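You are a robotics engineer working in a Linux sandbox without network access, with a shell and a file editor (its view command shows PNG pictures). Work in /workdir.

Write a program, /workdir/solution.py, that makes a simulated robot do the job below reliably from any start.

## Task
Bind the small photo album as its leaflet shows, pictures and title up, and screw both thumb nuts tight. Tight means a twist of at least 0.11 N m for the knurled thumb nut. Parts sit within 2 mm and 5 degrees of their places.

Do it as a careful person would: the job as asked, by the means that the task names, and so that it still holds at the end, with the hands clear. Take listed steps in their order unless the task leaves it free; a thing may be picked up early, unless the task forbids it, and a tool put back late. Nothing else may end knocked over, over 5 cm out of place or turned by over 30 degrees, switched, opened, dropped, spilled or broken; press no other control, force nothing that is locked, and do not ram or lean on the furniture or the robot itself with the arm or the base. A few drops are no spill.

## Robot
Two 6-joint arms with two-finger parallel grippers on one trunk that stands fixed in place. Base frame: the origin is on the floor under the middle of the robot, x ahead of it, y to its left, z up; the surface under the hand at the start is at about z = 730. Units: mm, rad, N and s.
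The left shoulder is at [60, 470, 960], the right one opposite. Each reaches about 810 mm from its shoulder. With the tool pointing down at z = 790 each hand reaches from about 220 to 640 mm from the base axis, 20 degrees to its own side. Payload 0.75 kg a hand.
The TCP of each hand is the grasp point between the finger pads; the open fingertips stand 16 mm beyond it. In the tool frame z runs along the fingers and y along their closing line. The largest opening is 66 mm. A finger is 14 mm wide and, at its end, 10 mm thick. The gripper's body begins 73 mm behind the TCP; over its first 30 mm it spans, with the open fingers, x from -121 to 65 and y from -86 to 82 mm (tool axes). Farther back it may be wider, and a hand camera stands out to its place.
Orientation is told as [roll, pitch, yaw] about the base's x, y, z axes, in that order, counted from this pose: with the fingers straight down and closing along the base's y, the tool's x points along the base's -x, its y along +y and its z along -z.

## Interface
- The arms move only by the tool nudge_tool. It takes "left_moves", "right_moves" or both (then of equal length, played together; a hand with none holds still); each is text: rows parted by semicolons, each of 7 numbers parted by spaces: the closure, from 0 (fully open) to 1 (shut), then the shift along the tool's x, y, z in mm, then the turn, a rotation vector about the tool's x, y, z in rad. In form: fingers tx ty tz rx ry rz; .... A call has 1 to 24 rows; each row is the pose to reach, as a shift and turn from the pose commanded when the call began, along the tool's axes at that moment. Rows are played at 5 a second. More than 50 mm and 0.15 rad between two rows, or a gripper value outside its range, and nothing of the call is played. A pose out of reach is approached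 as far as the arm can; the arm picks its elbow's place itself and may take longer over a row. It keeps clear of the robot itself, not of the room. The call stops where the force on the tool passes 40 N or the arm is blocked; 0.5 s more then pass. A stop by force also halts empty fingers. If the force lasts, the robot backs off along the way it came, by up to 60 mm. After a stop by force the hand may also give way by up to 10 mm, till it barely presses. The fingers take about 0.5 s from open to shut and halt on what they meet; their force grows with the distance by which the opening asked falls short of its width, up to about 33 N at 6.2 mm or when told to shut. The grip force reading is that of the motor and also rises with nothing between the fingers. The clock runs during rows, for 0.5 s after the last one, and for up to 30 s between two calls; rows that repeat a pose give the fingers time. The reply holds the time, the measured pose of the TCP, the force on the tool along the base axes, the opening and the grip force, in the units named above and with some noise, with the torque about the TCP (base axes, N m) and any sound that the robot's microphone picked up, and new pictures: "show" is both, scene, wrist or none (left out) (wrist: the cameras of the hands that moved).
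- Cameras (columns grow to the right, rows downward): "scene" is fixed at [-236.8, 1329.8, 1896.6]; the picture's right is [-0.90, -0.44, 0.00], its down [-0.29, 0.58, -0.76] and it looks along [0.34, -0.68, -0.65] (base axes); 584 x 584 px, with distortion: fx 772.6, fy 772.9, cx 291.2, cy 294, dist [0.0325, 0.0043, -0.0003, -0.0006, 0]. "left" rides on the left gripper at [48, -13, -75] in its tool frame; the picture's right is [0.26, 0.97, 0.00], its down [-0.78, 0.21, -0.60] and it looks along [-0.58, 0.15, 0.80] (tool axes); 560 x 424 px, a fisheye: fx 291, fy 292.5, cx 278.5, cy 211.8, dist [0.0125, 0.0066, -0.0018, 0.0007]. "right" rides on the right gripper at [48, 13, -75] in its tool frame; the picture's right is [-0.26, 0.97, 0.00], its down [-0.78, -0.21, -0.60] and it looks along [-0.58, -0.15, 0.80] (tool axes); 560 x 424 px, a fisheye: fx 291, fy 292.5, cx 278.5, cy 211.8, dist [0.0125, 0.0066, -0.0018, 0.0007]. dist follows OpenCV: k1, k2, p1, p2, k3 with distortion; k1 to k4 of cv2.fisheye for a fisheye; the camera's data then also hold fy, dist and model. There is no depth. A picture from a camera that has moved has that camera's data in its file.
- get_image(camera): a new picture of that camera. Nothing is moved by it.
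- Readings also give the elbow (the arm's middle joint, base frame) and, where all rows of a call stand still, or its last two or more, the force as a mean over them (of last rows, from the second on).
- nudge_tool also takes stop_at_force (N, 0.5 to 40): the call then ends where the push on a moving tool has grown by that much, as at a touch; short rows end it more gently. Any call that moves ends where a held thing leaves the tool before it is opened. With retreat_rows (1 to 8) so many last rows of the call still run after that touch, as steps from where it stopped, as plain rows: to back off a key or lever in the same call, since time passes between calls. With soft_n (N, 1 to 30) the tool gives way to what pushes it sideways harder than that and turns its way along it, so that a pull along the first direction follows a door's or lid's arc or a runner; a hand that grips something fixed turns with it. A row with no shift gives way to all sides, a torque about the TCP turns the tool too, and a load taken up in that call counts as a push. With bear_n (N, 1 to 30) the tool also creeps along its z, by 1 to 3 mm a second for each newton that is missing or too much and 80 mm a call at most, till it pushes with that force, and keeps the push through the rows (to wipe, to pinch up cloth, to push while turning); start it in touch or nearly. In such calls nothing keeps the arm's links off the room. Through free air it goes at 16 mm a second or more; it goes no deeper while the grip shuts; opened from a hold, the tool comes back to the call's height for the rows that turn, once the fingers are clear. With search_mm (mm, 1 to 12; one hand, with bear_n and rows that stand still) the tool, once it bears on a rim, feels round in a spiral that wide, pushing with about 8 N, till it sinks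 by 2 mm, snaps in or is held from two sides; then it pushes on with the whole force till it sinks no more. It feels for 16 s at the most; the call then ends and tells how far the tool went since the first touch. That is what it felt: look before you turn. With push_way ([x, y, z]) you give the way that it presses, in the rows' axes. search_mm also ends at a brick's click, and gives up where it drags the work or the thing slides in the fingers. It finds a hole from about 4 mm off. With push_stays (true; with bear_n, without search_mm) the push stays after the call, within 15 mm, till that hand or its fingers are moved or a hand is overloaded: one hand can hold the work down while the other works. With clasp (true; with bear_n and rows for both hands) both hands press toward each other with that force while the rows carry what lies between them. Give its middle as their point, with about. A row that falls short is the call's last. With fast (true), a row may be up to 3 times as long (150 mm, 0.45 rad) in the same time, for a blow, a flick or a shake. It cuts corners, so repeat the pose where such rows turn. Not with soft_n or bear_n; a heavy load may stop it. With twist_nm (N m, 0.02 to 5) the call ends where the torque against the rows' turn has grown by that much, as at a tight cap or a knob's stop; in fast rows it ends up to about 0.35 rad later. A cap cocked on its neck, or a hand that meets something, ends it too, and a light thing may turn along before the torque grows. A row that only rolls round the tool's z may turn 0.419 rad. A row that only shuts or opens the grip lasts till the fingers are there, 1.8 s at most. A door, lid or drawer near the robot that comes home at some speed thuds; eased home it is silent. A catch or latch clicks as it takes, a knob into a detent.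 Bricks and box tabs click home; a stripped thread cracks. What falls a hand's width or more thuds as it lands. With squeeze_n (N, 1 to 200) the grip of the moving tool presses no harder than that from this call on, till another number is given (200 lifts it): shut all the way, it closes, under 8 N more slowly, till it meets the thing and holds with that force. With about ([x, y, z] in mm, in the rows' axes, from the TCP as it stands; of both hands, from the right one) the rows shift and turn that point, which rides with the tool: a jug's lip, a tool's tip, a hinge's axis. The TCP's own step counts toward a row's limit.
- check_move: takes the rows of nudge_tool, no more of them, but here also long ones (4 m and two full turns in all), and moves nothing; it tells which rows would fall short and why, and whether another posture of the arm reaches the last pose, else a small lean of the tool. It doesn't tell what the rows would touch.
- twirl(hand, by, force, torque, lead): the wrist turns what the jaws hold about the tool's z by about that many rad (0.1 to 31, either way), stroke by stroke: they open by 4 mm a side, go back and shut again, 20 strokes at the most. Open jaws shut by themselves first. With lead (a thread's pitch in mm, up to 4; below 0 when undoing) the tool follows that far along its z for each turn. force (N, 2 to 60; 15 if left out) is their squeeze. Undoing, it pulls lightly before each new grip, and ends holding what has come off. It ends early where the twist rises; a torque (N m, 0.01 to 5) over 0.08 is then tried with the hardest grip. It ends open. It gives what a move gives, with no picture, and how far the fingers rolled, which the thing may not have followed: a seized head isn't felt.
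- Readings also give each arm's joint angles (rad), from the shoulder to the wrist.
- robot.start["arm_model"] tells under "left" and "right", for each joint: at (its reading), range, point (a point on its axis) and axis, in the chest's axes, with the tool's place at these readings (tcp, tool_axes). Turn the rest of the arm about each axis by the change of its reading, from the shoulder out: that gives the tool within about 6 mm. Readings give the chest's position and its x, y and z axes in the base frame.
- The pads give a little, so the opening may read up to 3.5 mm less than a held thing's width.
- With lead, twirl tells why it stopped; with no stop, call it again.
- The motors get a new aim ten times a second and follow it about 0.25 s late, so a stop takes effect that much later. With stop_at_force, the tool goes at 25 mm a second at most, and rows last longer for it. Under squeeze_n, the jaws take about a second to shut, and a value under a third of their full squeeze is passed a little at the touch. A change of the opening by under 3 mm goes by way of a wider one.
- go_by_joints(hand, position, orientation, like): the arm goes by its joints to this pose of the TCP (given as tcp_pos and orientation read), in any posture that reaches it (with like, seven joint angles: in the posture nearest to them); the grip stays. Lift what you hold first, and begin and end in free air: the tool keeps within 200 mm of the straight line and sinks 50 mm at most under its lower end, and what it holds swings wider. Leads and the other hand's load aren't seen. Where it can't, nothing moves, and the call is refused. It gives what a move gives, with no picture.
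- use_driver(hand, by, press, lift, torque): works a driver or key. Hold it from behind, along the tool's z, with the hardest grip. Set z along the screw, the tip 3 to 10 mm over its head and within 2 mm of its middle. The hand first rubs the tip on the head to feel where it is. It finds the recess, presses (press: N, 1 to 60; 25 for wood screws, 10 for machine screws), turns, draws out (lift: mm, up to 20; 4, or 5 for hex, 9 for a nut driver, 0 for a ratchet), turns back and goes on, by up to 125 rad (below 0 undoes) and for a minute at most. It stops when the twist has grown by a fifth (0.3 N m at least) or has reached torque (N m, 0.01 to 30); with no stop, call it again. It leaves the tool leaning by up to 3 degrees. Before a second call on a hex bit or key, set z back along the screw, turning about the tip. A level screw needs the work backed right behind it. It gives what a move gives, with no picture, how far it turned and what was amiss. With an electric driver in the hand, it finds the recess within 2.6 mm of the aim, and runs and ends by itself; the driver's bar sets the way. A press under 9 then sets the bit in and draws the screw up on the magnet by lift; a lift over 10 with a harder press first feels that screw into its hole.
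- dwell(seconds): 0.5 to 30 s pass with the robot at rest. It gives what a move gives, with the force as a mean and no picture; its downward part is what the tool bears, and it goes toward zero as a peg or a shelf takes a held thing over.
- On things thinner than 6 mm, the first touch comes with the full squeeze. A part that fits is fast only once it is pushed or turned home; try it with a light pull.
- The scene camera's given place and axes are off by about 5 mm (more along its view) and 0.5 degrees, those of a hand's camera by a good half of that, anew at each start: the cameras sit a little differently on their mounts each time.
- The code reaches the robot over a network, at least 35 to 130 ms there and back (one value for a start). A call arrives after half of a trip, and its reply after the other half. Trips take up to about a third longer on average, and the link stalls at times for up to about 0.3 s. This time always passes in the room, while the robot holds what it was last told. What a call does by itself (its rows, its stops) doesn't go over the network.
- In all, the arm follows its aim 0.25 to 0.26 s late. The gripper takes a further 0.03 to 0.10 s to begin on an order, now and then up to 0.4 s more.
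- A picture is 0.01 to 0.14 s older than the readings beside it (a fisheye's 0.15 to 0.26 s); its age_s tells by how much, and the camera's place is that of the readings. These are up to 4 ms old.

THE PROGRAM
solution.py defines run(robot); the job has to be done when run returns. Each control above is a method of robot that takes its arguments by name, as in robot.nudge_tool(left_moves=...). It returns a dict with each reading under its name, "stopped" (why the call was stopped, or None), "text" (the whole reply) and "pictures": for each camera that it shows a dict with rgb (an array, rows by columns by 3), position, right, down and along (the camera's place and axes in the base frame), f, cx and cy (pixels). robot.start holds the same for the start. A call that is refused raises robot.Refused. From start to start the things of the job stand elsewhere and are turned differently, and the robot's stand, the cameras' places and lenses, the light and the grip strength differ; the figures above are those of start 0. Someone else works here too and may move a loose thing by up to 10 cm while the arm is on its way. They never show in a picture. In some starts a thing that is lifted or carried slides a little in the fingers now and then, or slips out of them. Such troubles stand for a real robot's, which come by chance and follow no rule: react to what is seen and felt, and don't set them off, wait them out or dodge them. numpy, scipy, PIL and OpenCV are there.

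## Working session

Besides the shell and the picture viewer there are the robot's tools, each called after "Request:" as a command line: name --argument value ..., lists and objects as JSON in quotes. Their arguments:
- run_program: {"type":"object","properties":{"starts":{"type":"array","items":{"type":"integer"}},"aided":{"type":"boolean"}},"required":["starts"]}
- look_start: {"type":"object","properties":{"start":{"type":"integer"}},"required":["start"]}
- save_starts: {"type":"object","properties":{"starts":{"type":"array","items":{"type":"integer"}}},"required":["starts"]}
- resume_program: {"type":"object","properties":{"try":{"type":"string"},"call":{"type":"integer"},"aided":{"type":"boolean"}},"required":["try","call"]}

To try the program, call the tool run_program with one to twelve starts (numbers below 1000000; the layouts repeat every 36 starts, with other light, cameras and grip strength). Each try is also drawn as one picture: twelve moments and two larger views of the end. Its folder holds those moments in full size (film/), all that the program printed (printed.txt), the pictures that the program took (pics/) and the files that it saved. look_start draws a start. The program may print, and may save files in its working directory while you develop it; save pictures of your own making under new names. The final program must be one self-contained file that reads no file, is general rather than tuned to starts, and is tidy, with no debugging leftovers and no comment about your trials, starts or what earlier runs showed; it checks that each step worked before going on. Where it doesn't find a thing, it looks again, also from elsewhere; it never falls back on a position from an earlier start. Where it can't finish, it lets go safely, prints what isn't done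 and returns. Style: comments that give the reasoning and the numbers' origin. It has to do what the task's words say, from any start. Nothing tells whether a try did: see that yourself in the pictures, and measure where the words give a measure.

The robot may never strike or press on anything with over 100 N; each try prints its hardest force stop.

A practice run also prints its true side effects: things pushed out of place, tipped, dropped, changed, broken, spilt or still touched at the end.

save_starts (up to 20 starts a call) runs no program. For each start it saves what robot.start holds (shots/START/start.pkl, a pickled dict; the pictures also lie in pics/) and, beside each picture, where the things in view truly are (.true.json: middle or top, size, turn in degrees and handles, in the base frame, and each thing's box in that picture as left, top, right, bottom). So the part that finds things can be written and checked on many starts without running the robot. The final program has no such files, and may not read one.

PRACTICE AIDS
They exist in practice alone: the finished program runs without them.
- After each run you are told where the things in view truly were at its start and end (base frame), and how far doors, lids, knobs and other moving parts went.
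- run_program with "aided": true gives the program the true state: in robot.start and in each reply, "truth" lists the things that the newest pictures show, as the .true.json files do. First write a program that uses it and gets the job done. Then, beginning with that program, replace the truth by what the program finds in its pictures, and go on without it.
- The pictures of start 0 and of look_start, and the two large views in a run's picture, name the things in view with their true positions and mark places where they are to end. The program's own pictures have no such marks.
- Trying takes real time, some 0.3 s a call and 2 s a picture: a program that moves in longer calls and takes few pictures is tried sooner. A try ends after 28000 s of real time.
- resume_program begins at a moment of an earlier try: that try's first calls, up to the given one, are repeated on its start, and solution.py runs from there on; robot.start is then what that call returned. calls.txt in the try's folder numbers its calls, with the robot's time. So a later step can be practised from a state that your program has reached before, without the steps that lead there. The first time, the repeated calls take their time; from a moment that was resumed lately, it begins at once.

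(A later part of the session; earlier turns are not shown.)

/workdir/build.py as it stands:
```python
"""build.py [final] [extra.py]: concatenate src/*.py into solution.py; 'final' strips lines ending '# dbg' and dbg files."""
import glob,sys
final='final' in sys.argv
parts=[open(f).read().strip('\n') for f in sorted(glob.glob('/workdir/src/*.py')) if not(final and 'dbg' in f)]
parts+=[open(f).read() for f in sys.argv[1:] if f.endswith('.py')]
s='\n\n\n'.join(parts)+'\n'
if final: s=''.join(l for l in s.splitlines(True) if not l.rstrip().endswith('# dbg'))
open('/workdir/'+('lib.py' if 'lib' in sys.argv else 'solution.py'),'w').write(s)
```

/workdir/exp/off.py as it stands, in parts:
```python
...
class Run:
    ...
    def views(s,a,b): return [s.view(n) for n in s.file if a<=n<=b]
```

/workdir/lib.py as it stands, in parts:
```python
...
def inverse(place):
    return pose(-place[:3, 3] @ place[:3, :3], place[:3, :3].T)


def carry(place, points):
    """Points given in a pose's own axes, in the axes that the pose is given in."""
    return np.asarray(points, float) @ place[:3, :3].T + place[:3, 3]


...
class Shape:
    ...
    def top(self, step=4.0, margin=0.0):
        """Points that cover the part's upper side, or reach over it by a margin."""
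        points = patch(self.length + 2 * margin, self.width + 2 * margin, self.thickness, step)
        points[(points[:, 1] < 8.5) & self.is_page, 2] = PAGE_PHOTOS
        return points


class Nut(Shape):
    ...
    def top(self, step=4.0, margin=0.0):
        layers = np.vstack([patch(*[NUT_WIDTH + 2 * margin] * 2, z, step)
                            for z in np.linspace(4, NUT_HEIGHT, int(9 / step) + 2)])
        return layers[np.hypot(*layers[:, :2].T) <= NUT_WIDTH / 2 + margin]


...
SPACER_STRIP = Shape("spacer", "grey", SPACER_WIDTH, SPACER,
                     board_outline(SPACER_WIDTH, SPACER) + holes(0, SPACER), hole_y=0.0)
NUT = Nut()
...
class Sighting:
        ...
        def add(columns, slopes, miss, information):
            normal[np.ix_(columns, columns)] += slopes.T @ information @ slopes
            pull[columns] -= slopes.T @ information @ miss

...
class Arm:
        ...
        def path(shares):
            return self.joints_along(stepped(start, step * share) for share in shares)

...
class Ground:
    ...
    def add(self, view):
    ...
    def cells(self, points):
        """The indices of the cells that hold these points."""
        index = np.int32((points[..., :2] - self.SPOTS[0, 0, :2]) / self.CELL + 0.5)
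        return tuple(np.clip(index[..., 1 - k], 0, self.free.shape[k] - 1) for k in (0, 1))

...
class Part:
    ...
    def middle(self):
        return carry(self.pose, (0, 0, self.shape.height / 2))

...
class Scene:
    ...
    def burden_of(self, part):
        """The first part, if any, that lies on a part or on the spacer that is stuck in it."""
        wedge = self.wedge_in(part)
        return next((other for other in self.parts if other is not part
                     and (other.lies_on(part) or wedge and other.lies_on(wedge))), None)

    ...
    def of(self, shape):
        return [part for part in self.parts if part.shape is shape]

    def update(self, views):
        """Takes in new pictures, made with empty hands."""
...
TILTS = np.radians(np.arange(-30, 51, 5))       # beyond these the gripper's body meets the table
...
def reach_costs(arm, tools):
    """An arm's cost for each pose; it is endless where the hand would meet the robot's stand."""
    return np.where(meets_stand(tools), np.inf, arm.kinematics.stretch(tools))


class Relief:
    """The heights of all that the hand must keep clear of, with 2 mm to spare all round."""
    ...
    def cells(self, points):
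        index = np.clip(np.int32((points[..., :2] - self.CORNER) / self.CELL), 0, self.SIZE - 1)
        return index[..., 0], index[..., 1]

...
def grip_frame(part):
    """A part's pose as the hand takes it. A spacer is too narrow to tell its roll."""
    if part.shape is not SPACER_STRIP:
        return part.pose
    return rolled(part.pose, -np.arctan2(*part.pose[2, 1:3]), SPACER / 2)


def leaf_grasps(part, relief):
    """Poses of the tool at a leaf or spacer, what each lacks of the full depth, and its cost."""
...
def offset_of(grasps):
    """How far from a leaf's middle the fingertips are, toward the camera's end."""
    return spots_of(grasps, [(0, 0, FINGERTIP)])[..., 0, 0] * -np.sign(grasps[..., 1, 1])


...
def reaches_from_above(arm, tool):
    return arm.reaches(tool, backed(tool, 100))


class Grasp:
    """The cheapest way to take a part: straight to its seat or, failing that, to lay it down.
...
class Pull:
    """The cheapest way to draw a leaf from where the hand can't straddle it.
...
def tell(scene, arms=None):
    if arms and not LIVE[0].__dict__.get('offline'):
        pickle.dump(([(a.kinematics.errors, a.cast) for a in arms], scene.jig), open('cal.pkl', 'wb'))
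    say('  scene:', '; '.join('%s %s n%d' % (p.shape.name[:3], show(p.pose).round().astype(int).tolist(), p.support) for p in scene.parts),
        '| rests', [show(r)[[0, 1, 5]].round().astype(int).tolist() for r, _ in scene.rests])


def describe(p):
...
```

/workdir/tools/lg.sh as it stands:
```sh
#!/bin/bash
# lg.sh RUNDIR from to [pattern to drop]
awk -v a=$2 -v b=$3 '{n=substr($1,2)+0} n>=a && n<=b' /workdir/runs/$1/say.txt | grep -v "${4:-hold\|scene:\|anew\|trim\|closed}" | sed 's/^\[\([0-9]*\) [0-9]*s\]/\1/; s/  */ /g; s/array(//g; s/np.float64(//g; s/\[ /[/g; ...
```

```bash
cd /workdir; cat exp/s2.py; cat exp/off.py; cat src/g_arm.py | sed -n 1,140p
```

```text
import sys; sys.path.insert(0,'/workdir/exp')
from off import *
name,a,b,x,y=sys.argv[1],*map(int,sys.argv[2:6])
R=Run(name); sc=R.scene; sc.update(R.views(0,54))
for v in R.views(55,b): sc.ground.add(v)
sc.parts=[p for p in sc.parts if p.shape is NUT]
sc.update(R.views(a,b)); tell(sc)
part=min(sc.of(SPACER_STRIP),key=lambda p:np.linalg.norm(p.middle[:2]-(x,y)))
P=Pull(sc,R.arms,part,[]); print(describe(P),show(P.tool))
g=sc.ground; im=np.uint8(np.dstack([g.pine,g.free,g.mailer]).clip(0,1)*255)
for p in sc.parts: im[g.cells(carry(p.pose,p.shape.top(1)))]=128
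for t in np.linspace(0,1,20): im[g.cells(carry(P.tool,(0,0,16))+t*P.way)]=255
cv2.imwrite('/tmp/%s.png'%name,cv2.resize(im[::-1],None,fx=2,fy=2,interpolation=0))
g.mailer[:]=0; print('without',describe(Pull(sc,R.arms,part,[])))
"""Offline views of a recorded run: R=Run('022_start6'); R.view(call); R.scene (after survey); R.arms"""
import sys,pickle,os,glob; sys.path.insert(0,'/workdir')
import lib
from lib import *
np.set_printoptions(precision=1,suppress=True,linewidth=200)
def load(d):
    out=[]
    with open(d+'/calls.pkl','rb') as f:
        while True:
            try: out.append(pickle.load(f))
            except EOFError: break
    return out
class Run:
    def __init__(s,name,fresh=False):
        s.d=d='/workdir/runs/'+name; s.C=load(d); s.start=s.C[0][3]; s.n=0; s.offline=True; s.Refused=RuntimeError
        files=sorted(glob.glob(d+'/pics/*.png'),key=lambda f:int(os.path.basename(f).split('_')[0])); files=[f for f in files if int(os.path.basename(f).split('_')[0])>0]
        s.file=dict(zip([c[0] for c in s.C[1:] if c[3]['pictures']],files))
        lib.LIVE[0]=s
        if os.path.exists(d+'/cal.pkl') and not fresh:
            s.arms=[Arm(s,h) for h in('left','right')]
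            cal,jig=pickle.load(open(d+'/cal.pkl','rb'))
            for a,(e,c) in zip(s.arms,cal): a.kinematics.errors,a.cast=e,c
            s.scene=Scene(jig)
        else:
            s.hands=Hands(s); s.arms=s.hands.arms; s.scene=s.hands.survey()
            pickle.dump(([(a.kinematics.errors,a.cast) for a in s.arms],s.scene.jig),open(d+'/cal.pkl','wb'))
    def reply(s,n):
        r=s.C[n][3]
        return dict(r,pictures={k:dict(p,rgb=cv2.imread(s.file[n])[...,::-1].copy()) for k,p in r['pictures'].items()})
    def nudge_tool(s,**a):
        if a.get('show'):
            s.n=min(n for n in s.file if n>s.last); s.last=s.n
        else: s.n=min(s.n+1,min(n for n in s.file if n>s.last)-1)
        return s.reply(s.n) if a.get('show') else s.C[s.n][3]
    last=0
    go_by_joints=nudge_tool
    def arm_at(s,n):
        a=s.C[n][2]; arm=s.arms[(a.get('hand') or ('left' if 'left_moves' in a else 'right'))=='right']; arm.read(s.C[n][3]); return arm
    def view(s,n):
        arm=s.arm_at(n); v=View(arm.kinematics,s.reply(n)['pictures'][arm.side],arm.joints,arm.opening); v.balance(arm.cast); v.number=n; return v
    def views(s,a,b): return [s.view(n) for n in s.file if a<=n<=b]
# ------------------------------------------------------------------------------------ the arms

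TRAVEL_HEIGHT = 875.0       # of the TCP: what it holds clears the robot's stand and the posts
# While a joint turns backward or forward, its aim leads it by about this much (rad), against its
# friction and the arm's weight; the shoulder's lead also grows with its load. These are first
# values, and each arm learns its own as it moves.
LEADS = np.array([[-2.5, -16, -12.5, -2, -3, -2], [2.5, 4, 2, 2, 3, 3]]) / 1000
LEADS_PER_LOAD = np.array([[0, -12, 0, 0, 0, 0], [0, -3, 0, 0, 0, 0]]) / 1000
LEAST_STEPS = np.array([1, 2, 3, 1, 1, 1]) / 1000       # a joint sticks or overshoots below these
STIFFNESS = np.array([155, 230, 330, 68, 160, 15]) * 1000.0     # measured; N mm for a rad of lead

STAND_FRONT, STAND_TOP = 185.0, 847.0       # the robot's own stand, with the 10 mm that it keeps
# The hand's outermost points: the ends of the fingers' rail, the camera, the bracket opposite
# to it and the fingers' backs.
HAND = np.array([(x, side * y, z) for side in (-1, 1) for x, y, z in (
    (10, 86, -73), (-10, 86, -73), (65, 15, -73), (65, 15, -100), (-110, 20, -88),
    (-125, 20, -125), (-24, 30, -38), (10, 45, -55), (-10, 45, -55))], float)


class Setback(Exception):
    """A step didn't work out as planned; the job looks afresh and tries again."""


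class Stopped(Setback):
    """The robot ended a move by itself; where it then aims is no longer known."""


def tool_pose(x, y, z, yaw, tilt=0.0):
    """Fingers down, the camera toward the yaw; a tilt lowers the camera's side."""
    return flat_pose(x, y, z, yaw + np.pi) @ pose(rotation=FINGERS_DOWN @ turn((0, -tilt, 0)))


def backed(tool, distance):
    """The tool drawn back upward, but in the plane between its fingers if it leans sideways."""
    return pose(unit((0, 0, 1) - tool[2, 1] * tool[:3, 1]) * distance) @ tool


def meets_stand(tools):
    points = spots_of(tools, HAND)
    return ((points[..., 0] < STAND_FRONT) & (points[..., 2] < STAND_TOP)).any(-1)


def command(moves, **options):
    """Plays, in one call, a row for each of the joints' aims that `moves` gives for an arm."""
    rows = {arm.side + "_moves": ";".join(
        " ".join(f"{number:.5f}" for number in (arm.closure, *step)) for step in arm.steps_to(aims))
        for arm, aims in moves.items()}
    reply = next(iter(moves)).robot.nudge_tool(**rows, **options)
    stop = reply["stopped"] or "out of reach" in reply["text"] and "out of reach"
    for arm, aims in moves.items():
        arm.read(reply)
        arm.aim = arm.neutral if stop else aims[-1]
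    if stop:
        raise Stopped(f"the arm was {stop}")
    return reply


class Arm:
    """Moves one hand to true poses, allowing for the arm's errors, its sag and its friction."""

    def __init__(self, robot, side):
        self.robot, self.side = robot, side
        self.kinematics = Kinematics(robot.start, side)
        self.read(robot.start)
        self.aim, self.learnt, self.lessons = self.joints, LEADS.copy(), np.zeros((2, 6))
        self.closure, self.cast = 0.0, None

    def read(self, reply):
        # The tool's pose is read more finely than the joints are, so they are taken from it.
        rotation = Rotation.from_euler("xyz", reply[self.side + "_orientation"]).as_matrix()
        reading = pose(reply[self.side + "_tcp_pos"], rotation @ FINGERS_DOWN)
        joints = np.array(reply[self.side + "_joint angles"])[JOINTS]
        finer = self.kinematics.joints_for_reading(reading, joints)
        self.joints = joints if finer is None else finer
        self.opening = reply[self.side + "_gripper_width"]
        self.squeeze = reply[self.side + "_gripper_force"]
        self.last = reply  # dbg

    @property
    def tool(self):
        return self.kinematics.true_pose(self.joints)

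    def leads(self, joints):
        return self.learnt + LEADS_PER_LOAD * self.kinematics.loads(joints)[0]

    @property
    def neutral(self):
        """The aims at which the joints press on nothing and their friction alone holds them."""
        return self.joints + self.leads(self.joints).mean(0)

    def reaches(self, *places):
        """Whether the arm takes these poses. The robot shuns its stand as it reads them."""
        return all(joints is not None and not meets_stand(self.kinematics.read_pose(joints))
                   for joints in map(self.kinematics.joints_for, places))

    def joints_for(self, place):
        joints = self.kinematics.joints_for(place)
        if joints is None:
            raise Setback(f"the {self.side} hand can't reach {place[:3, 3].round()}")
        return joints

    def joints_along(self, places):
        """The readings that take the tool through poses, each of them near the one before."""
        path, last = [], self.joints
        for place in places:
            last = self.kinematics.joints_for_reading(place, last)
            if last is None:
                raise Setback(f"the {self.side} hand can't reach {place[:3, 3].round()}")
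            path.append(last - self.kinematics.slack(last, self.kinematics.errors))
        return path

    def aims_against(self, place, point, force):
        """Aims that build up a force at a point, with the tool at a pose nearby.

        The joints are springs, so their aims must lead by what they bear.
        """
        joints, = self.joints_along([place])
        tool, jacobian = self.kinematics.jacobian(joints)
        torques = np.r_[force, np.cross(point - tool[:3, 3], force)] @ jacobian
        goal = joints + self.leads(joints).mean(0) + torques / STIFFNESS
        return [self.aim + (goal - self.aim) * share for share in self.eased(8)]

    def steps_to(self, aims):
        """Rows count from the last command."""
        start = self.kinematics.read_pose(self.aim)
        return [step_between(start, self.kinematics.read_pose(aim)) for aim in aims]

    def play(self, aims, **options):
        """Commands the joints' aims. A call takes 24 rows, each of them under a half turn."""
        while len(aims):
            count = leading([np.linalg.norm(step[3:]) < 3 for step in self.steps_to(aims[:24])])
            reply, aims = command({self: aims[:count]}, **options), aims[count:]
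        return reply

    def take_aim(self):
        """Commands the arm to stay where it stands, so that its last command is known again."""
        aim = self.neutral
        reading = self.kinematics.read_pose(aim)
        orientation = Rotation.from_matrix(reading[:3, :3] @ FINGERS_DOWN).as_euler("xyz")
        with contextlib.suppress(self.robot.Refused):       # as it is with the other hand close by
```

```bash
cd /workdir; n=$(grep -n 'parting' runs/036_start384/say.txt | head -1 | cut -d: -f1); grep -v 'trim\|truth\|hold \[\|anew\|  down \[\| pull \|closed\| over \| in \[' runs/036_start384/say.txt | sed 's/ [0-9]*s\]/]/; s/  */ /g; s/\[ /[/g' | cut -c1-230 | tail -75
```

```text
[641] PLAN Grasp spacer left cost 4.6 at [404.9 87. 732. -9. 0.6 95.3] n150 off 75 tilt -6 ask 9 lift 2.3 direct
[651] PLAN Grasp spacer right cost 37.2 at [403.4 85.7 730.2 -8.3 0.8 95.4] n192 off 75 tilt 49 ask 8 lift 9.8 
[661] PLAN Grasp spacer left cost 4.6 at [404.6 87. 731.8 -6.4 0.6 95.3] n148 off 75 tilt -6 ask 6 lift 2.5 direct
[671] PLAN Grasp spacer right cost 38.3 at [403.3 85.7 730.2 -5.2 0.8 95.5] n190 off 75 tilt 49 ask 5 lift 10.0 
[681] PLAN Grasp spacer left cost 4.6 at [405. 87.1 731.9 -4.5 0.6 95.3] n142 off 75 tilt -6 ask 4 lift 2.4 direct
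[691] PLAN Grasp spacer right cost 8.1 at [403.4 85.6 730.6 -2.6 1. 95.5] n191 off 75 tilt 49 ask 3 lift 4.0 
[701] PLAN Grasp spacer left cost 4.5 at [404.6 86.8 732.3 -5.6 0.6 95.3] n145 off 75 tilt -6 ask 6 lift 2.0 direct
[711] PLAN Grasp spacer right cost 16.3 at [403.4 85.5 730.7 -4.4 1.1 95.5] n191 off 75 tilt 34 ask 4 lift 6.5 
[721] PLAN Grasp spacer left cost 4.7 at [404.6 86. 731.2 -3.5 0.6 95.3] n171 off 75 tilt -6 ask 4 lift 3.1 direct
[731] PLAN Grasp spacer right cost 37.2 at [403.2 85.8 730.4 -2.2 0.7 95.5] n193 off 75 tilt 49 ask 2 lift 9.8 
[741] PLAN Grasp spacer left cost 4.6 at [404.5 86.7 731.8 -2.1 0.6 95.3] n152 off 75 tilt -6 ask 2 lift 2.4 direct
[751] PLAN Grasp spacer right cost 8.0 at [403.5 85.5 731. -0.7 1.1 95.5] n192 off 75 tilt 49 ask 1 lift 3.5 
[761] PLAN Grasp spacer left cost 4.5 at [404.8 86.5 732.4 -1.9 0.6 95.3] n141 off 75 tilt -6 ask 2 lift 1.9 direct
[771] PLAN Grasp spacer right cost 8.0 at [403.3 85.4 731. -0.2 1.1 95.5] n189 off 75 tilt 49 ask 0 lift 3.4 
[781] PLAN Grasp spacer left cost 4.6 at [404.6 86.9 731.9 -0.8 0.7 95.3] n155 off 75 tilt -6 ask 1 lift 2.2 direct
[791] PLAN Grasp spacer right cost 8.0 at [403.3 85.6 730.9 0. 0.9 95.5] n190 off 75 tilt 49 ask -0 lift 3.7 
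[801] PLAN Grasp spacer left cost 4.6 at [404.8 86.8 732.1 -0.4 0.6 95.3] n155 off 75 tilt -6 ask 0 lift 2.2 direct
[811] PLAN Grasp spacer right cost 8.0 at [403.3 85.2 731.1 1.3 1.1 95.5] n192 off 75 tilt 49 ask -1 lift 3.3 
[821] PLAN Grasp spacer left cost 4.5 at [404.6 86.4 732.4 0.5 0.6 95.3] n148 off 75 tilt -6 ask -0 lift 1.8 direct
[831] PLAN Grasp spacer right cost 7.9 at [403.5 85.4 731.3 -1. 1.3 95.4] n186 off 75 tilt 49 ask 1 lift 2.9 
[841] PLAN Grasp spacer left cost 4.4 at [404.6 85.4 733. -0.9 0.8 95.3] n131 off 75 tilt -6 ask 1 lift 1.1 direct
[851] PLAN Grasp spacer right cost 7.9 at [403.4 85.2 731.4 0.7 1.3 95.5] n191 off 75 tilt 49 ask -1 lift 2.8 
[861] PLAN Grasp spacer left cost 4.5 at [404.7 85.6 732.7 0.1 0.7 95.3] n140 off 75 tilt -6 ask -0 lift 1.5 direct
[871] PLAN Grasp spacer right cost 23.6 at [403.2 85.3 731.6 -0.2 1.3 95.5] n189 off 75 tilt 49 ask 0 lift 7.8 
[881] PLAN Grasp spacer left cost 4.5 at [404.3 86.2 732.4 -1.2 0.7 95.3] n148 off 75 tilt -6 ask 1 lift 1.8 direct
[891] PLAN Grasp spacer right cost 14.7 at [403.4 85.6 731. 0.1 1. 95.4] n192 off 75 tilt 34 ask -0 lift 6.2 
[901] PLAN Grasp spacer left cost 4.5 at [404.4 85. 732. -1.4 0.8 95.4] n157 off 75 tilt -6 ask 1 lift 2.1 direct
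[911] PLAN Grasp spacer right cost 28.5 at [403.2 85.5 731.1 0.2 1.1 95.5] n191 off 75 tilt 49 ask -0 lift 8.6 
[921] PLAN Grasp spacer left cost 5.1 at [410.3 32. 733.6 6.6 -8.5 97.6] n56 off 15 tilt -12 ask -7 lift 3.2 
[931] PLAN Grasp spacer right cost 11.4 at [403.4 84.3 730.5 0.5 0.2 95.4] n189 off 75 tilt 50 ask -0 lift 5.4 
[941] PLAN Grasp spacer left cost 4.5 at [404.6 86.8 732. -0.4 0.7 95.3] n151 off 75 tilt -6 ask 0 lift 2.1 direct
[951] PLAN Grasp spacer right cost 8.0 at [403.4 85.4 731.1 1.2 1.2 95.5] n193 off 75 tilt 49 ask -1 lift 3.3 
[961] PLAN Grasp spacer left cost 4.6 at [404.6 86.6 732. -0.1 0.6 95.3] n149 off 75 tilt -6 ask 0 lift 2.2 direct
[971] PLAN Grasp spacer right cost 8.0 at [403.3 85.5 730.9 0.3 0.9 95.4] n192 off 75 tilt 49 ask -0 lift 3.8 
[981] PLAN Grasp spacer left cost 4.6 at [404.6 87. 731.9 -0.5 0.6 95.3] n152 off 75 tilt -6 ask 0 lift 2.4 direct
[991] PLAN Grasp spacer right cost 8.0 at [403.2 85.4 731. 0.6 1.2 95.5] n190 off 75 tilt 49 ask -1 lift 3.4 
[1001] PLAN Grasp spacer left cost 4.5 at [404.7 86.6 732.3 0.1 0.6 95.3] n150 off 75 tilt -6 ask -0 lift 1.9 direct
[1011] PLAN Grasp spacer right cost 8.0 at [403.4 85.4 731.2 1.5 1.1 95.5] n192 off 75 tilt 49 ask -1 lift 3.2 
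[1021] PLAN Grasp spacer left cost 4.6 at [404.5 86.9 731.8 0.6 0.6 95.3] n155 off 75 tilt -6 ask -1 lift 2.5 direct
[1031] PLAN Grasp spacer right cost 7.9 at [403.3 85.4 731.2 2. 1.2 95.5] n193 off 75 tilt 49 ask -2 lift 3.1 
[1041] PLAN Grasp spacer left cost 4.5 at [404.7 86.2 732.5 0.6 0.7 95.3] n134 off 75 tilt -6 ask -1 lift 1.6 direct
[1051] PLAN Grasp spacer right cost 8.0 at [403.4 85.6 731.3 0.9 1.1 95.5] n193 off 75 tilt 49 ask -1 lift 3.2 
[1061] PLAN Grasp spacer left cost 4.5 at [404.6 86.8 732.2 0.1 0.6 95.3] n151 off 75 tilt -6 ask -0 lift 2.1 direct
[1071] PLAN Grasp spacer right cost 8.0 at [403.3 85.2 731. 2.3 1.2 95.5] n190 off 75 tilt 49 ask -2 lift 3.3 
[1081] PLAN Grasp spacer left cost 4.4 at [404.7 86.1 732.7 1.1 0.7 95.3] n137 off 75 tilt -6 ask -1 lift 1.5 direct
[1091] PLAN Grasp spacer right cost 7.9 at [403.3 85.3 731.3 1.6 1.2 95.5] n194 off 75 tilt 49 ask -2 lift 2.9 
[1101] PLAN Grasp spacer left cost 4.5 at [404.6 86.4 732.2 0.6 0.7 95.3] n150 off 75 tilt -6 ask -1 lift 2.0 direct
[1111] PLAN Grasp spacer right cost 8.3 at [403.2 85.4 731.1 1.4 1.1 95.5] n193 off 75 tilt 44 ask -1 lift 4.2 
[1121] PLAN Grasp spacer left cost 4.4 at [404.5 85.1 732.6 0. 0.8 95.3] n135 off 75 tilt -6 ask -0 lift 1.4 direct
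[1131] PLAN Grasp spacer right cost 7.9 at [403.2 85. 731.5 2.3 1.3 95.5] n191 off 75 tilt 49 ask -2 lift 2.7 
[1141] PLAN Grasp spacer left cost 4.5 at [404.5 86.8 732.1 1.3 0.6 95.3] n154 off 75 tilt -6 ask -1 lift 2.1 direct
[1151] PLAN Grasp spacer right cost 7.9 at [403.3 85.3 731.2 1.2 1.3 95.5] n197 off 75 tilt 49 ask -1 lift 3.0 
[1161] PLAN Grasp spacer left cost 4.5 at [404.5 86. 732.7 -0.4 0.7 95.4] n140 off 75 tilt -6 ask 0 lift 1.5 direct
[1171] PLAN Grasp spacer right cost 8.0 at [403.5 85.5 731.1 0.9 1.2 95.5] n195 off 75 tilt 49 ask -1 lift 3.2 
[1181] PLAN Grasp spacer left cost 4.5 at [404.7 86.9 732.1 -0.1 0.7 95.3] n153 off 75 tilt -6 ask 0 lift 2.1 direct
[1191] PLAN Grasp spacer right cost 8.0 at [403.3 85.4 730.9 0.8 1.1 95.5] n195 off 75 tilt 49 ask -1 lift 3.6 
[1201] PLAN Grasp spacer left cost 4.5 at [404.7 86.7 732.1 -0.2 0.6 95.4] n145 off 75 tilt -6 ask 0 lift 2.1 direct
[1211] PLAN Grasp spacer right cost 8.0 at [403.2 85.5 731. 0.8 1.1 95.6] n193 off 75 tilt 49 ask -1 lift 3.4 
[1221] PLAN Grasp spacer left cost 4.6 at [404.6 86.9 731.9 0. 0.6 95.3] n151 off 75 tilt -6 ask -0 lift 2.4 direct
[1231] PLAN Grasp spacer right cost 7.9 at [403.4 85.1 731.2 0.1 1.2 95.5] n188 off 75 tilt 49 ask -0 lift 3.2 
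[1241] PLAN Grasp spacer left cost 4.6 at [404.6 86.9 732. -0.3 0.5 95.3] n154 off 75 tilt -6 ask 0 lift 2.3 direct
[1251] PLAN Grasp spacer right cost 8.0 at [403.2 85.4 730.8 0.6 1.1 95.5] n196 off 75 tilt 49 ask -1 lift 3.6 
[1261] PLAN Grasp spacer left cost 4.5 at [404.6 86.5 732.1 -0.2 0.7 95.3] n147 off 75 tilt -6 ask 0 lift 2.1 direct
[1271] PLAN Grasp spacer right cost 8.0 at [403.3 85.4 730.7 0.5 1. 95.5] n192 off 75 tilt 49 ask -0 lift 3.8 
[1281] PLAN Grasp spacer left cost 4.5 at [404.6 86.6 732.3 -0.8 0.7 95.4] n139 off 75 tilt -6 ask 1 lift 1.8 direct
[1291] PLAN Grasp spacer right cost 8.0 at [403.5 85.5 730.8 0.2 1. 95.5] n193 off 75 tilt 49 ask -0 lift 3.7 
[1301] PLAN Grasp spacer left cost 4.5 at [404.6 86.4 732.1 -1. 0.7 95.4] n142 off 75 tilt -6 ask 1 lift 2.0 direct
[1311] PLAN Grasp spacer right cost 7.9 at [403.4 85.4 731.3 0.6 1.3 95.5] n187 off 75 tilt 49 ask -1 lift 2.9 
[1321] PLAN Grasp spacer left cost 4.5 at [404.6 86.4 732.5 -0.3 0.7 95.3] n145 off 75 tilt -6 ask 0 lift 1.7 direct
[1331] PLAN Grasp spacer right cost 7.9 at [403.3 85.3 731.2 0.8 1.2 95.5] n192 off 75 tilt 49 ask -1 lift 3.1 
[1341] PLAN Grasp spacer left cost 4.5 at [404.6 86.4 732.1 -0.4 0.6 95.3] n149 off 75 tilt -6 ask 0 lift 2.1 direct
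[1351] PLAN Grasp spacer right cost 31.7 at [403.2 85.5 730.7 0.6 1. 95.5] n193 off 75 tilt 49 ask -1 lift 9.1 
[1361] PLAN Grasp spacer left cost 4.6 at [404.7 86.3 732.1 -0.3 0.5 95.4] n145 off 75 tilt -6 ask 0 lift 2.3 direct
[1371] PLAN Grasp spacer right cost 8.0 at [403.5 85.3 731.1 -1.3 1.1 95.5] n188 off 75 tilt 49 ask 1 lift 3.3 
[1381] PLAN Grasp spacer left cost 4.5 at [404.9 85.9 732.6 -1.3 0.7 95.3] n128 off 75 tilt -6 ask 1 lift 1.5 direct
```

```bash
cd /workdir; W=200 tools/lg.sh 036_start384 575 700 'hold\|trim\|closed\|truth' | cut -c1-200; python build.py lib; cd exp; cat > s4.py <<'EOF'
import sys; sys.path.insert(0,'/workdir/exp')
from off import *
name,a,b,x,y=sys.argv[1],*map(int,sys.argv[2:6])
R=Run(name); sc=R.scene; sc.update(R.views(0,54))
for v in R.views(55,b): sc.ground.add(v)
sc.parts=[p for p in sc.parts if p.shape is NUT]
sc.update(R.views(a,b)); tell(sc)
part=min(sc.of(SPACER_STRIP),key=lambda p:np.linalg.norm(p.middle[:2]-(x,y)))
pickle.dump((sc.jig,part.pose),open('/tmp/p.pkl','wb'))
print('burden',sc.burden_of(part))
for sf in (185,175,165):
    lib.STAND_FRONT=sf
    P=Pull(sc,R.arms,part,[]); G=Grasp(sc,R.arms,part,[],[])
    print(sf,P.cost<np.inf and describe(P), G.cost<np.inf and describe(G))
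g=sc.ground; im=np.uint8(np.dstack([g.pine,g.free,g.mailer]).clip(0,1)*255)
for p in sc.parts: im[g.cells(carry(p.pose,p.shape.top(1)))]=128
cv2.imwrite('/tmp/%s.png'%name,cv2.resize(im[::-1],None,fx=2,fy=2,interpolation=0))
EOF
time python s4.py 036_start385 591 632 218 -48
```

```text
578 anew Grasp spacer left cost 5.3 at [405.1 86.9 732.3 -12.6 0.6 95.3] n147 off 75 tilt -6 ask 12 lift 2.0 direct
581 PLAN Grasp spacer left cost 4.5 at [405.1 86.9 732.3 -12.6 0.6 95.3] n147 off 75 tilt -6 ask 12 lift 2.0 direct
588 anew Grasp spacer right cost 36.0 at [403.3 85.6 730.5 -12.6 0.8 95.5] n191 off 75 tilt 49 ask 13 lift 9.6 
591 PLAN Grasp spacer right cost 35.2 at [403.3 85.6 730.5 -12.6 0.8 95.5] n191 off 75 tilt 49 ask 13 lift 9.6 
598 anew Grasp spacer left cost 5.4 at [404.7 87.2 731.8 -11. 0.6 95.3] n151 off 75 tilt -6 ask 11 lift 2.5 direct
601 PLAN Grasp spacer left cost 4.6 at [404.7 87.2 731.8 -11. 0.6 95.3] n151 off 75 tilt -6 ask 11 lift 2.5 direct
608 anew Grasp spacer right cost 19.5 at [403.7 85.6 730.6 -11.1 0.7 95.4] n189 off 75 tilt 34 ask 11 lift 7.0 
611 PLAN Grasp spacer right cost 18.7 at [403.7 85.6 730.6 -11.1 0.7 95.4] n189 off 75 tilt 34 ask 11 lift 7.0 
618 anew Grasp spacer left cost 5.3 at [404.9 85.2 732.2 -10.7 0.8 95.3] n147 off 75 tilt -6 ask 11 lift 1.9 direct
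621 PLAN Grasp spacer left cost 4.5 at [404.9 85.2 732.2 -10.7 0.8 95.3] n147 off 75 tilt -6 ask 11 lift 1.9 direct
628 anew Grasp spacer right cost 32.4 at [403.5 85.5 730.7 -10.7 1.1 95.5] n187 off 75 tilt 49 ask 11 lift 9.1 
631 PLAN Grasp spacer right cost 31.6 at [403.5 85.5 730.7 -10.7 1.1 95.5] n187 off 75 tilt 49 ask 11 lift 9.1 
638 anew Grasp spacer left cost 5.4 at [404.9 87. 732. -9. 0.6 95.3] n150 off 75 tilt -6 ask 9 lift 2.3 direct
641 PLAN Grasp spacer left cost 4.6 at [404.9 87. 732. -9. 0.6 95.3] n150 off 75 tilt -6 ask 9 lift 2.3 direct
648 anew Grasp spacer right cost 38.0 at [403.4 85.7 730.2 -8.3 0.8 95.4] n192 off 75 tilt 49 ask 8 lift 9.8 
651 PLAN Grasp spacer right cost 37.2 at [403.4 85.7 730.2 -8.3 0.8 95.4] n192 off 75 tilt 49 ask 8 lift 9.8 
658 anew Grasp spacer left cost 5.4 at [404.6 87. 731.8 -6.4 0.6 95.3] n148 off 75 tilt -6 ask 6 lift 2.5 direct
661 PLAN Grasp spacer left cost 4.6 at [404.6 87. 731.8 -6.4 0.6 95.3] n148 off 75 tilt -6 ask 6 lift 2.5 direct
668 anew Grasp spacer right cost 39.1 at [403.3 85.7 730.2 -5.2 0.8 95.5] n190 off 75 tilt 49 ask 5 lift 10.0 
671 PLAN Grasp spacer right cost 38.3 at [403.3 85.7 730.2 -5.2 0.8 95.5] n190 off 75 tilt 49 ask 5 lift 10.0 
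678 anew Grasp spacer left cost 5.4 at [405. 87.1 731.9 -4.5 0.6 95.3] n142 off 75 tilt -6 ask 4 lift 2.4 direct
681 PLAN Grasp spacer left cost 4.6 at [405. 87.1 731.9 -4.5 0.6 95.3] n142 off 75 tilt -6 ask 4 lift 2.4 direct
688 anew Grasp spacer right cost 8.9 at [403.4 85.6 730.6 -2.6 1. 95.5] n191 off 75 tilt 49 ask 3 lift 4.0 
691 PLAN Grasp spacer right cost 8.1 at [403.4 85.6 730.6 -2.6 1. 95.5] n191 off 75 tilt 49 ask 3 lift 4.0 
698 anew Grasp spacer left cost 5.3 at [404.6 86.8 732.3 -5.6 0.6 95.3] n145 off 75 tilt -6 ask 6 lift 2.0 direct
  scene: spa [218, -48, 730, -1, 0, 142] n250; gre [281, 52, 762, 0, 0, -89] n538; fro [498, 76, 746, -1, 1, 0] n527; thu [391, -163, 729, -5, -5, 0] n114; thu [365, 53, 729, 1, 0, 0] n104 | rests [[500, 76, 90], [278, 348, 9]]
burden None
185 False Grasp spacer right cost 29.4 at [218.  -48.1 730.3  -0.8   0.3 142.2] n250 off -5 tilt 30 ask 1 lift 9.6 
175 False Grasp spacer right cost 7.9 at [218.  -48.1 730.3  -0.8   0.3 142.2] n250 off -5 tilt 20 ask 1 lift 6.0 
165 False Grasp spacer right cost 1.4 at [218.  -48.1 730.3  -0.8   0.3 142.2] n250 off 35 tilt -30 ask -1 lift 2.3 
real	0m49.437s
user	0m48.148s
sys	0m0.950s
```

```bash
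cd /workdir; grep -n 'spa \[18[0-9], [0-9]*, 77' runs/036_start385/say.txt | head -3 | cut -c1-400; cd exp; cat > s5.py <<'EOF'
import sys; sys.path.insert(0,'/workdir/exp')
from off import *
name,a,b,x,y=sys.argv[1],*map(int,sys.argv[2:6])
R=Run(name); sc=R.scene; sc.update(R.views(0,54))
for v in R.views(55,b): sc.ground.add(v)
sc.parts=[p for p in sc.parts if p.shape is NUT]
sc.update(R.views(a,b)); tell(sc)
part=min(sc.of(SPACER_STRIP),key=lambda p:np.linalg.norm(p.middle[:2]-(x,y)))
relief=Relief(sc,part)
tools,lifts,costs=leaf_grasps(part,relief)
g=inverse(grip_frame(part))@tools
np.set_printoptions(precision=1,suppress=True,linewidth=220)
print(len(tools),len(TILTS))
for arm in R.arms:
  rc=reach_costs(arm,tools)
  print(arm.side)
  for i in range(0,len(tools),len(TILTS)):
    sl=slice(i,i+len(TILTS))
    print('%4.0f %4.0f %4.0f'%(tools[i+6,0,3],tools[i+6,1,3],offset_of(g)[i+6]),'lift',' '.join('%4.1f'%v for v in lifts[sl][::3]),'| reach',' '.join('%4.1f'%v for v in rc[sl][::2]),'|',''.join('Y' if reaches_from_above(arm,t) else '.' for t in tools[sl]))
EOF
time python s5.py 036_start385 591 632 218 -48; sed -n 1,123p ../src/b_kinematics.py
```

```text
81:[359 114s]   scene: spa [218, -48, 729, 4, 0, 142] n258; spa [232, 366, 745, -1, 1, 96] n209; spa [186, 19, 774, 4, 0, 90] n114; gre [498, -13, 745, 0, 0, 0] n521; fro [499, 77, 743, -1, 0, 0] n521; thu [391, -163, 728, -1, -2, 0] n119; thu [364, 54, 728, 1, -4, 88] n100 | rests [[500, 76, 90], [279, 348, 9]]
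83:[402 130s]   scene: yel [462, 399, 729, 1, 0, -86] n415; spa [218, -49, 730, 0, 0, 142] n268; spa [231, 365, 744, -2, 0, 96] n245; spa [186, 19, 774, 4, 0, 90] n114; gre [501, -26, 740, -19, 2, -178] n231; fro [499, 75, 745, 1, 0, 0] n385; thu [365, 53, 728, 0, -3, 88] n96; thu [392, -176, 720, 0, 1, 0] n70 | rests [[500, 76, 90], [277, 348, 9]]
148:[632 161s]   scene: spa [186, 20, 774, 5, 0, 90] n114; spa [218, -48, 730, -1, 0, 142] n250; fro [498, 76, 746, 0, 1, 0] n215; thu [366, 53, 728, -2, -2, 88] n91; thu [391, -163, 729, -2, -3, 0] n114 | rests [[500, 76, 90], [278, 347, 10]]
  scene: spa [218, -48, 730, -1, 0, 142] n250; gre [281, 52, 762, 0, 0, -89] n538; fro [498, 76, 746, -1, 1, 0] n527; thu [391, -163, 729, -5, -5, 0] n114; thu [365, 53, 729, 1, 0, 0] n104 | rests [[500, 76, 90], [278, 348, 9]]
544 17
left
 277  -94  -75 lift 14.3 15.9 17.8 17.8 17.8 18.5 | reach  inf  inf  inf  inf  0.3  0.1  inf  inf  inf | ........YYY......
 269  -88  -65 lift 17.8 17.8 17.9 17.9 17.8 17.8 | reach  inf  inf  inf  inf  0.2  inf  inf  inf  inf | .......YYY.......
 261  -82  -55 lift 17.8 17.8 17.9 17.9 17.9 17.9 | reach  inf  inf  inf  inf  0.2  inf  inf  inf  inf | .......Y.........
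 253  -76  -45 lift 17.9 17.9 17.9 16.1 16.0 16.0 | reach  inf  inf  inf  0.4  inf  inf  inf  inf  inf | ......Y..........
 246  -70  -35 lift 12.5 14.2 16.0 16.0 16.0 16.0 | reach  inf  inf  inf  inf  inf  inf  inf  inf  inf | .................
 238  -63  -25 lift 16.0 16.0 16.1 16.1 16.1 16.1 | reach  inf  inf  inf  inf  inf  inf  inf  inf  inf | .................
 230  -57  -15 lift 16.1 16.1 16.1 16.1 16.1 16.1 | reach  inf  inf  inf  inf  inf  inf  inf  inf  inf | .................
 222  -51   -5 lift 16.1 16.1 16.1 14.3 12.6 11.2 | reach  inf  inf  inf  inf  inf  inf  inf  inf  inf | .................
 214  -45    5 lift 12.1  5.6  9.1  2.2  2.2  2.2 | reach  inf  inf  inf  inf  inf  inf  inf  inf  inf | .................
 206  -39   15 lift 12.1  5.7  2.3  2.3  2.3  2.3 | reach  inf  inf  inf  inf  inf  inf  inf  inf  inf | .................
 198  -33   25 lift 12.1  2.3  2.3  2.3  2.3  2.3 | reach  inf  inf  inf  inf  inf  inf  inf  inf  inf | .................
 190  -27   35 lift  2.3  2.3  2.4  2.4  2.4  2.4 | reach  inf  inf  inf  inf  inf  inf  inf  inf  inf | .................
 182  -21   45 lift  7.6  2.4  2.5  2.5  2.5  2.4 | reach  inf  inf  inf  inf  inf  inf  inf  inf  inf | .................
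 174  -14   55 lift  7.6  2.4  2.5  2.5  2.5  2.5 | reach  inf  inf  inf  inf  inf  inf  inf  inf  inf | .................
 167   -8   65 lift 20.4  2.5  2.6  2.6  2.6  2.6 | reach  inf  inf  inf  inf  inf  inf  inf  inf  inf | .................
 159   -2   75 lift 20.5  2.5  2.6  2.6  2.6  2.6 | reach  inf  inf  inf  inf  inf  inf  inf  inf  inf | .................
 159   -2  -75 lift  2.6  2.6  2.6  2.5  2.6 31.0 | reach  inf  inf  inf  inf  inf  inf  inf  inf  inf | .................
 167   -8  -65 lift  2.6  2.6  2.6  2.5  5.4 30.9 | reach  inf  inf  inf  inf  inf  inf  inf  inf  inf | .................
 174  -14  -55 lift  2.5  2.5  2.5  2.4  5.4 30.8 | reach  inf  inf  inf  inf  inf  inf  inf  inf  inf | .................
 182  -21  -45 lift  2.5  2.5  2.5  2.4  5.3 30.8 | reach  inf  inf  inf  inf  inf  inf  inf  inf  inf | .................
 190  -27  -35 lift  2.4  2.4  2.4  2.3  5.2 12.7 | reach  inf  inf  inf  inf  inf  inf  inf  inf  inf | .................
 198  -33  -25 lift  2.3  2.3  2.3  2.3  9.5 17.8 | reach  inf  inf  inf  inf  inf  inf  inf  inf  inf | .................
 206  -39  -15 lift  2.3  2.3  2.3  3.4  9.6 17.8 | reach  inf  inf  inf  inf  inf  inf  inf  inf  inf | .................
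 214  -45   -5 lift  2.2  2.2  4.1  5.4  9.6 10.0 | reach  inf  inf  inf  inf  inf  inf  inf  inf  inf | .................
 222  -51    5 lift 12.6 14.3 16.1 16.1 16.1 16.1 | reach  inf  inf  inf  inf  inf  inf  inf  inf  inf | .................
 230  -57   15 lift 16.1 16.1 16.1 16.1 16.1 16.1 | reach  inf  inf  inf  inf  inf  inf  inf  inf  inf | .................
 238  -63   25 lift 16.1 16.1 16.1 16.0 16.0 16.0 | reach  inf  inf  inf  inf  inf  inf  inf  inf  inf | .................
 246  -70   35 lift 16.0 16.0 16.0 14.2 12.5 16.0 | reach  inf  inf  inf  inf  inf  inf  inf  inf  inf | .................
 253  -76   45 lift 16.0 16.1 17.9 17.9 17.9 17.9 | reach  inf  inf  inf  0.4  inf  inf  inf  inf  inf | ......Y..........
 261  -82   55 lift 17.9 17.9 17.9 17.8 17.8 17.8 | reach  inf  inf  inf  inf  inf  inf  inf  inf  inf | .................
 269  -88   65 lift 17.8 17.9 17.9 17.8 17.8 17.8 | reach  inf  inf  inf  inf  inf  inf  inf  inf  inf | .................
 277  -94   75 lift 17.8 17.8 17.8 15.9 14.3 12.8 | reach  inf  inf  inf  inf  inf  inf  inf  inf  inf | .................
right
 277  -94  -75 lift 14.3 15.9 17.8 17.8 17.8 18.5 | reach  0.0  0.1  0.2  0.1  0.0  0.0  inf  inf  inf | YYYYYYYYYYY......
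 269  -88  -65 lift 17.8 17.8 17.9 17.9 17.8 17.8 | reach  0.0  0.1  0.2  0.1  0.0  inf  inf  inf  inf | YYYYYYYYYY.......
 261  -82  -55 lift 17.8 17.8 17.9 17.9 17.9 17.9 | reach  0.0  0.1  0.2  0.1  0.0  inf  inf  inf  inf | YYYYYYYYY........
 253  -76  -45 lift 17.9 17.9 17.9 16.1 16.0 16.0 | reach  0.0  0.1  0.2  0.1  inf  inf  inf  inf  inf | YYYYYYYY.........
 246  -70  -35 lift 12.5 14.2 16.0 16.0 16.0 16.0 | reach  0.0  0.2  0.2  inf  inf  inf  inf  inf  inf | YYYYYYY..........
 238  -63  -25 lift 16.0 16.0 16.1 16.1 16.1 16.1 | reach  0.0  0.2  0.2  inf  inf  inf  inf  inf  inf | YYYYY............
 230  -57  -15 lift 16.1 16.1 16.1 16.1 16.1 16.1 | reach  0.0  0.2  inf  inf  inf  inf  inf  inf  inf | YYYY.............
 222  -51   -5 lift 16.1 16.1 16.1 14.3 12.6 11.2 | reach  0.0  0.2  inf  inf  inf  inf  inf  inf  inf | YYY..............
 214  -45    5 lift 12.1  5.6  9.1  2.2  2.2  2.2 | reach  0.1  inf  inf  inf  inf  inf  inf  inf  inf | Y................
 206  -39   15 lift 12.1  5.7  2.3  2.3  2.3  2.3 | reach  inf  inf  inf  inf  inf  inf  inf  inf  inf | .................
 198  -33   25 lift 12.1  2.3  2.3  2.3  2.3  2.3 | reach  inf  inf  inf  inf  inf  inf  inf  inf  inf | .................
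 190  -27   35 lift  2.3  2.3  2.4  2.4  2.4  2.4 | reach  inf  inf  inf  inf  inf  inf  inf  inf  inf | .................
 182  -21   45 lift  7.6  2.4  2.5  2.5  2.5  2.4 | reach  inf  inf  inf  inf  inf  inf  inf  inf  inf | .................
 174  -14   55 lift  7.6  2.4  2.5  2.5  2.5  2.5 | reach  inf  inf  inf  inf  inf  inf  inf  inf  inf | .................
 167   -8   65 lift 20.4  2.5  2.6  2.6  2.6  2.6 | reach  inf  inf  inf  inf  inf  inf  inf  inf  inf | .................
 159   -2   75 lift 20.5  2.5  2.6  2.6  2.6  2.6 | reach  inf  inf  inf  inf  inf  inf  inf  inf  inf | .................
 159   -2  -75 lift  2.6  2.6  2.6  2.5  2.6 31.0 | reach  inf  inf  inf  inf  inf  inf  inf  inf  inf | .................
 167   -8  -65 lift  2.6  2.6  2.6  2.5  5.4 30.9 | reach  inf  inf  inf  inf  inf  inf  inf  inf  inf | .................
 174  -14  -55 lift  2.5  2.5  2.5  2.4  5.4 30.8 | reach  inf  inf  inf  inf  inf  inf  inf  inf  inf | .................
 182  -21  -45 lift  2.5  2.5  2.5  2.4  5.3 30.8 | reach  inf  inf  inf  inf  inf  inf  inf  inf  inf | .................
 190  -27  -35 lift  2.4  2.4  2.4  2.3  5.2 12.7 | reach  inf  inf  inf  inf  inf  inf  inf  inf  0.0 | ................Y
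 198  -33  -25 lift  2.3  2.3  2.3  2.3  9.5 17.8 | reach  inf  inf  inf  inf  inf  inf  inf  inf  0.0 | ...............YY
 206  -39  -15 lift  2.3  2.3  2.3  3.4  9.6 17.8 | reach  inf  inf  inf  inf  inf  inf  inf  0.0  0.0 | .............YYYY
 214  -45   -5 lift  2.2  2.2  4.1  5.4  9.6 10.0 | reach  inf  inf  inf  inf  inf  inf  0.1  0.0  0.0 | ............YYYYY
 222  -51    5 lift 12.6 14.3 16.1 16.1 16.1 16.1 | reach  inf  inf  inf  inf  inf  0.2  0.0  0.0  0.0 | ..........YYYYYYY
 230  -57   15 lift 16.1 16.1 16.1 16.1 16.1 16.1 | reach  inf  inf  inf  inf  inf  0.2  0.0  0.0  0.0 | .........YYYYYYYY
 238  -63   25 lift 16.1 16.1 16.1 16.0 16.0 16.0 | reach  inf  inf  inf  inf  0.2  0.2  0.0  0.0  0.0 | ........YYYYYYYYY
 246  -70   35 lift 16.0 16.0 16.0 14.2 12.5 16.0 | reach  inf  inf  inf  inf  0.2  0.2  0.0  0.0  0.0 | .......YYYYYYYYYY
 253  -76   45 lift 16.0 16.1 17.9 17.9 17.9 17.9 | reach  inf  inf  inf  0.1  0.2  0.1  0.0  0.0  0.0 | .......YYYYYYYYYY
 261  -82   55 lift 17.9 17.9 17.9 17.8 17.8 17.8 | reach  inf  inf  inf  0.1  0.2  0.1  0.0  0.0  0.0 | .......YYYYYYYYYY
 269  -88   65 lift 17.8 17.9 17.9 17.8 17.8 17.8 | reach  inf  inf  inf  0.1  0.2  0.1  0.0  0.0  0.0 | .......YYYYYYYYYY
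 277  -94   75 lift 17.8 17.8 17.8 15.9 14.3 12.8 | reach  inf  inf  inf  0.1  0.2  0.1  0.0  0.0  0.0 | .......YYYYYYYYYY
# ---------------------------------------------------------------------------------- kinematics

JOINTS = [0, 1, 3, 4, 5, 6]                 # the third of the seven readings is no real joint
FINGERS_DOWN = np.diag([-1.0, 1.0, -1.0])   # the tool's axes at roll = pitch = yaw = 0
WRIST_TO_TCP = 200.0
NEAREST, FARTHEST, STRETCHED = 200.0, 588.0, 606.0      # the wrist's distance from the shoulder

# The hand cameras' nominal places on the tool, from the robot's description.
CAMERA_MOUNT = {"left": pose((48, -13, -75), (-0.5435, -0.4184, 1.265)),
                "right": pose((48, 13, -75), (-0.4489, -0.5823, 1.760))}

# An arm's errors: six joint offsets (rad), the bend of the four loaded joints under the arm's
# weight (rad at a lever of 300 mm), and the camera's shift and turn on its mount. The spreads
# follow the description: joints off by degrees, the camera by some 3 mm and 0.3 degrees.
ERROR_USUAL = np.r_[np.zeros(6), -0.0015, 0.01, -0.007, -0.005, np.zeros(6)]
ERROR_SIGMA = np.r_[0.02, 0.02, 0.02, 0.04, 0.03, 0.04, [0.004] * 4, 3, 3, 4, [0.003] * 3]


class Kinematics:
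    """Turns joint readings into poses and back, as read or with the arm's errors taken out."""

    def __init__(self, start, side):
        model = start["arm_model"][side]
        chest = np.round(start["chest position"])
        self.side = side
        self.at = np.array(model["at"])[JOINTS]
        self.limits = np.array(model["range"])[JOINTS]
        self.points = np.array(model["point"])[JOINTS] + chest
        axes = np.array(model["axis"])[JOINTS]
        self.axes = axes / np.linalg.norm(axes, axis=1, keepdims=True)
        self.tool = pose(model["tcp"] + chest, turn_of(np.transpose(model["tool_axes"])))
        self.shoulder = self.points[1]
        self.unscrews = np.sign(self.axes[5, 2])    # the last joint's way; the arms are mirrored
        self.errors = ERROR_USUAL.copy()

    def chain(self, joints):
        """The tool's pose as the robot would read it, and each joint's axis and point."""
        place, axes, points = np.eye(4), np.empty((6, 3)), np.empty((6, 3))
        for i in range(6):
            axes[i], points[i] = place[:3, :3] @ self.axes[i], carry(place, self.points[i])
            rotation = turn(self.axes[i] * (joints[i] - self.at[i]))
            place = place @ pose(self.points[i] - rotation @ self.points[i], rotation)
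        return place @ self.tool, axes, points

    def read_pose(self, joints):
        return self.chain(joints)[0]

    def jacobian(self, joints):
        """How the tool shifts and turns along the base's axes with each joint."""
        tool, axes, points = self.chain(joints)
        return tool, np.hstack([np.cross(axes, tool[:3, 3] - points), axes]).T

    def joints_for_reading(self, place, seed):
        """The joints nearest to the seed that read as this pose; None if it is out of reach."""
        joints = np.array(seed, float)
        for _ in range(30):
            tool, jacobian = self.jacobian(joints)
            miss = np.r_[place[:3, 3] - tool[:3, 3], turn_of(place[:3, :3] @ tool[:3, :3].T)]
            step = np.linalg.lstsq(jacobian, miss, rcond=None)[0]
            joints += step * min(1.0, 0.4 / max(abs(step).max(), 1e-9))
            if abs(step).max() < 1e-5:
                return joints
        return None

    def stretch(self, tools):
        """A cost for each pose of the tool; it grows, at last without end, as the elbow or the
        wrist comes straight. There the arm moves coarsely and misjudges forces."""
        wrist = tools[..., :3, 3] - WRIST_TO_TCP * tools[..., :3, 2] - self.shoulder
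        distance, level = np.linalg.norm(wrist, axis=-1), unit(wrist[..., :2])
        slope = np.arcsin(wrist[..., 2] / distance) - np.arccos(np.minimum(distance / STRETCHED, 1))
        bend = np.arccos(np.cos(slope) * (level * tools[..., :2, 2]).sum(-1)
                         + np.sin(slope) * tools[..., 2, 2])
        costs = np.maximum(0, distance - 540) / 100 + (np.maximum(0, 0.9 - bend) / 0.25) ** 2
        return np.where((NEAREST + 15 < distance) & (distance < FARTHEST - 4), costs, np.inf)

    def joints_for(self, place):
        """The readings at which the tool truly stands at a pose; None if the arm can't take it."""
        def bearing(tool):
            wrist = carry(tool, (0, 0, -WRIST_TO_TCP)) - self.shoulder
            return np.arctan2(wrist[1], wrist[0]), np.linalg.norm(wrist)

        azimuth, distance = bearing(place)
        if not NEAREST < distance < FARTHEST:
            return None
        swing = azimuth - bearing(self.tool)[0]
        joints = np.array([self.at[0] + swing * self.axes[0, 2], 0.4, 1.2, 0, 1.5, self.at[5]])
        joints[5] += (yaw_of(place) - yaw_of(self.tool) - swing) * self.unscrews
        joints = self.joints_for_reading(place, joints)
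        if joints is None:
            return None
        joints -= self.slack(joints, self.errors)
        joints[5] = (joints[5] + np.pi) % (2 * np.pi) - np.pi
        room = np.minimum(joints - self.limits[:, 0], self.limits[:, 1] - joints).min()
        return joints if room > 0.08 and joints[4] > 0.35 else None     # a straight wrist locks

    def loads(self, joints):
        """The arm's weight on the four joints that bear it, as levers in units of 300 mm."""
        tool, axes, points = self.chain(joints)

        def lever(joint, weight_at):
            arm = weight_at - points[joint]
            return (arm[0] * axes[joint, 1] - arm[1] * axes[joint, 0]) / 300

        hand, wrist = tool[:3, 3], points[4]
        return np.array([1.2 * lever(1, points[2]) + (lever(1, wrist) + lever(1, hand)) / 2,
                         (lever(2, wrist) + lever(2, hand)) / 2, lever(3, hand), lever(4, hand)])

    def slack(self, joints, errors):
        """By how much each joint truly stands beyond its reading."""
        return errors[:6] + np.r_[0, errors[6:10] * self.loads(joints), 0]

    def true_pose(self, joints, errors=None):
        errors = self.errors if errors is None else errors
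        return self.read_pose(joints + self.slack(joints, errors))

    def mount(self, errors=None):
        """The camera's pose in the tool's axes."""
        errors = self.errors if errors is None else errors
        nominal = CAMERA_MOUNT[self.side]
        return pose(nominal[:3, 3] + errors[10:13], nominal[:3, :3] @ turn(errors[13:]))

    def camera_pose(self, joints, errors=None):
        return self.true_pose(joints, errors) @ self.mount(errors)
real	0m50.997s
user	0m50.992s
sys	0m0.587s
```

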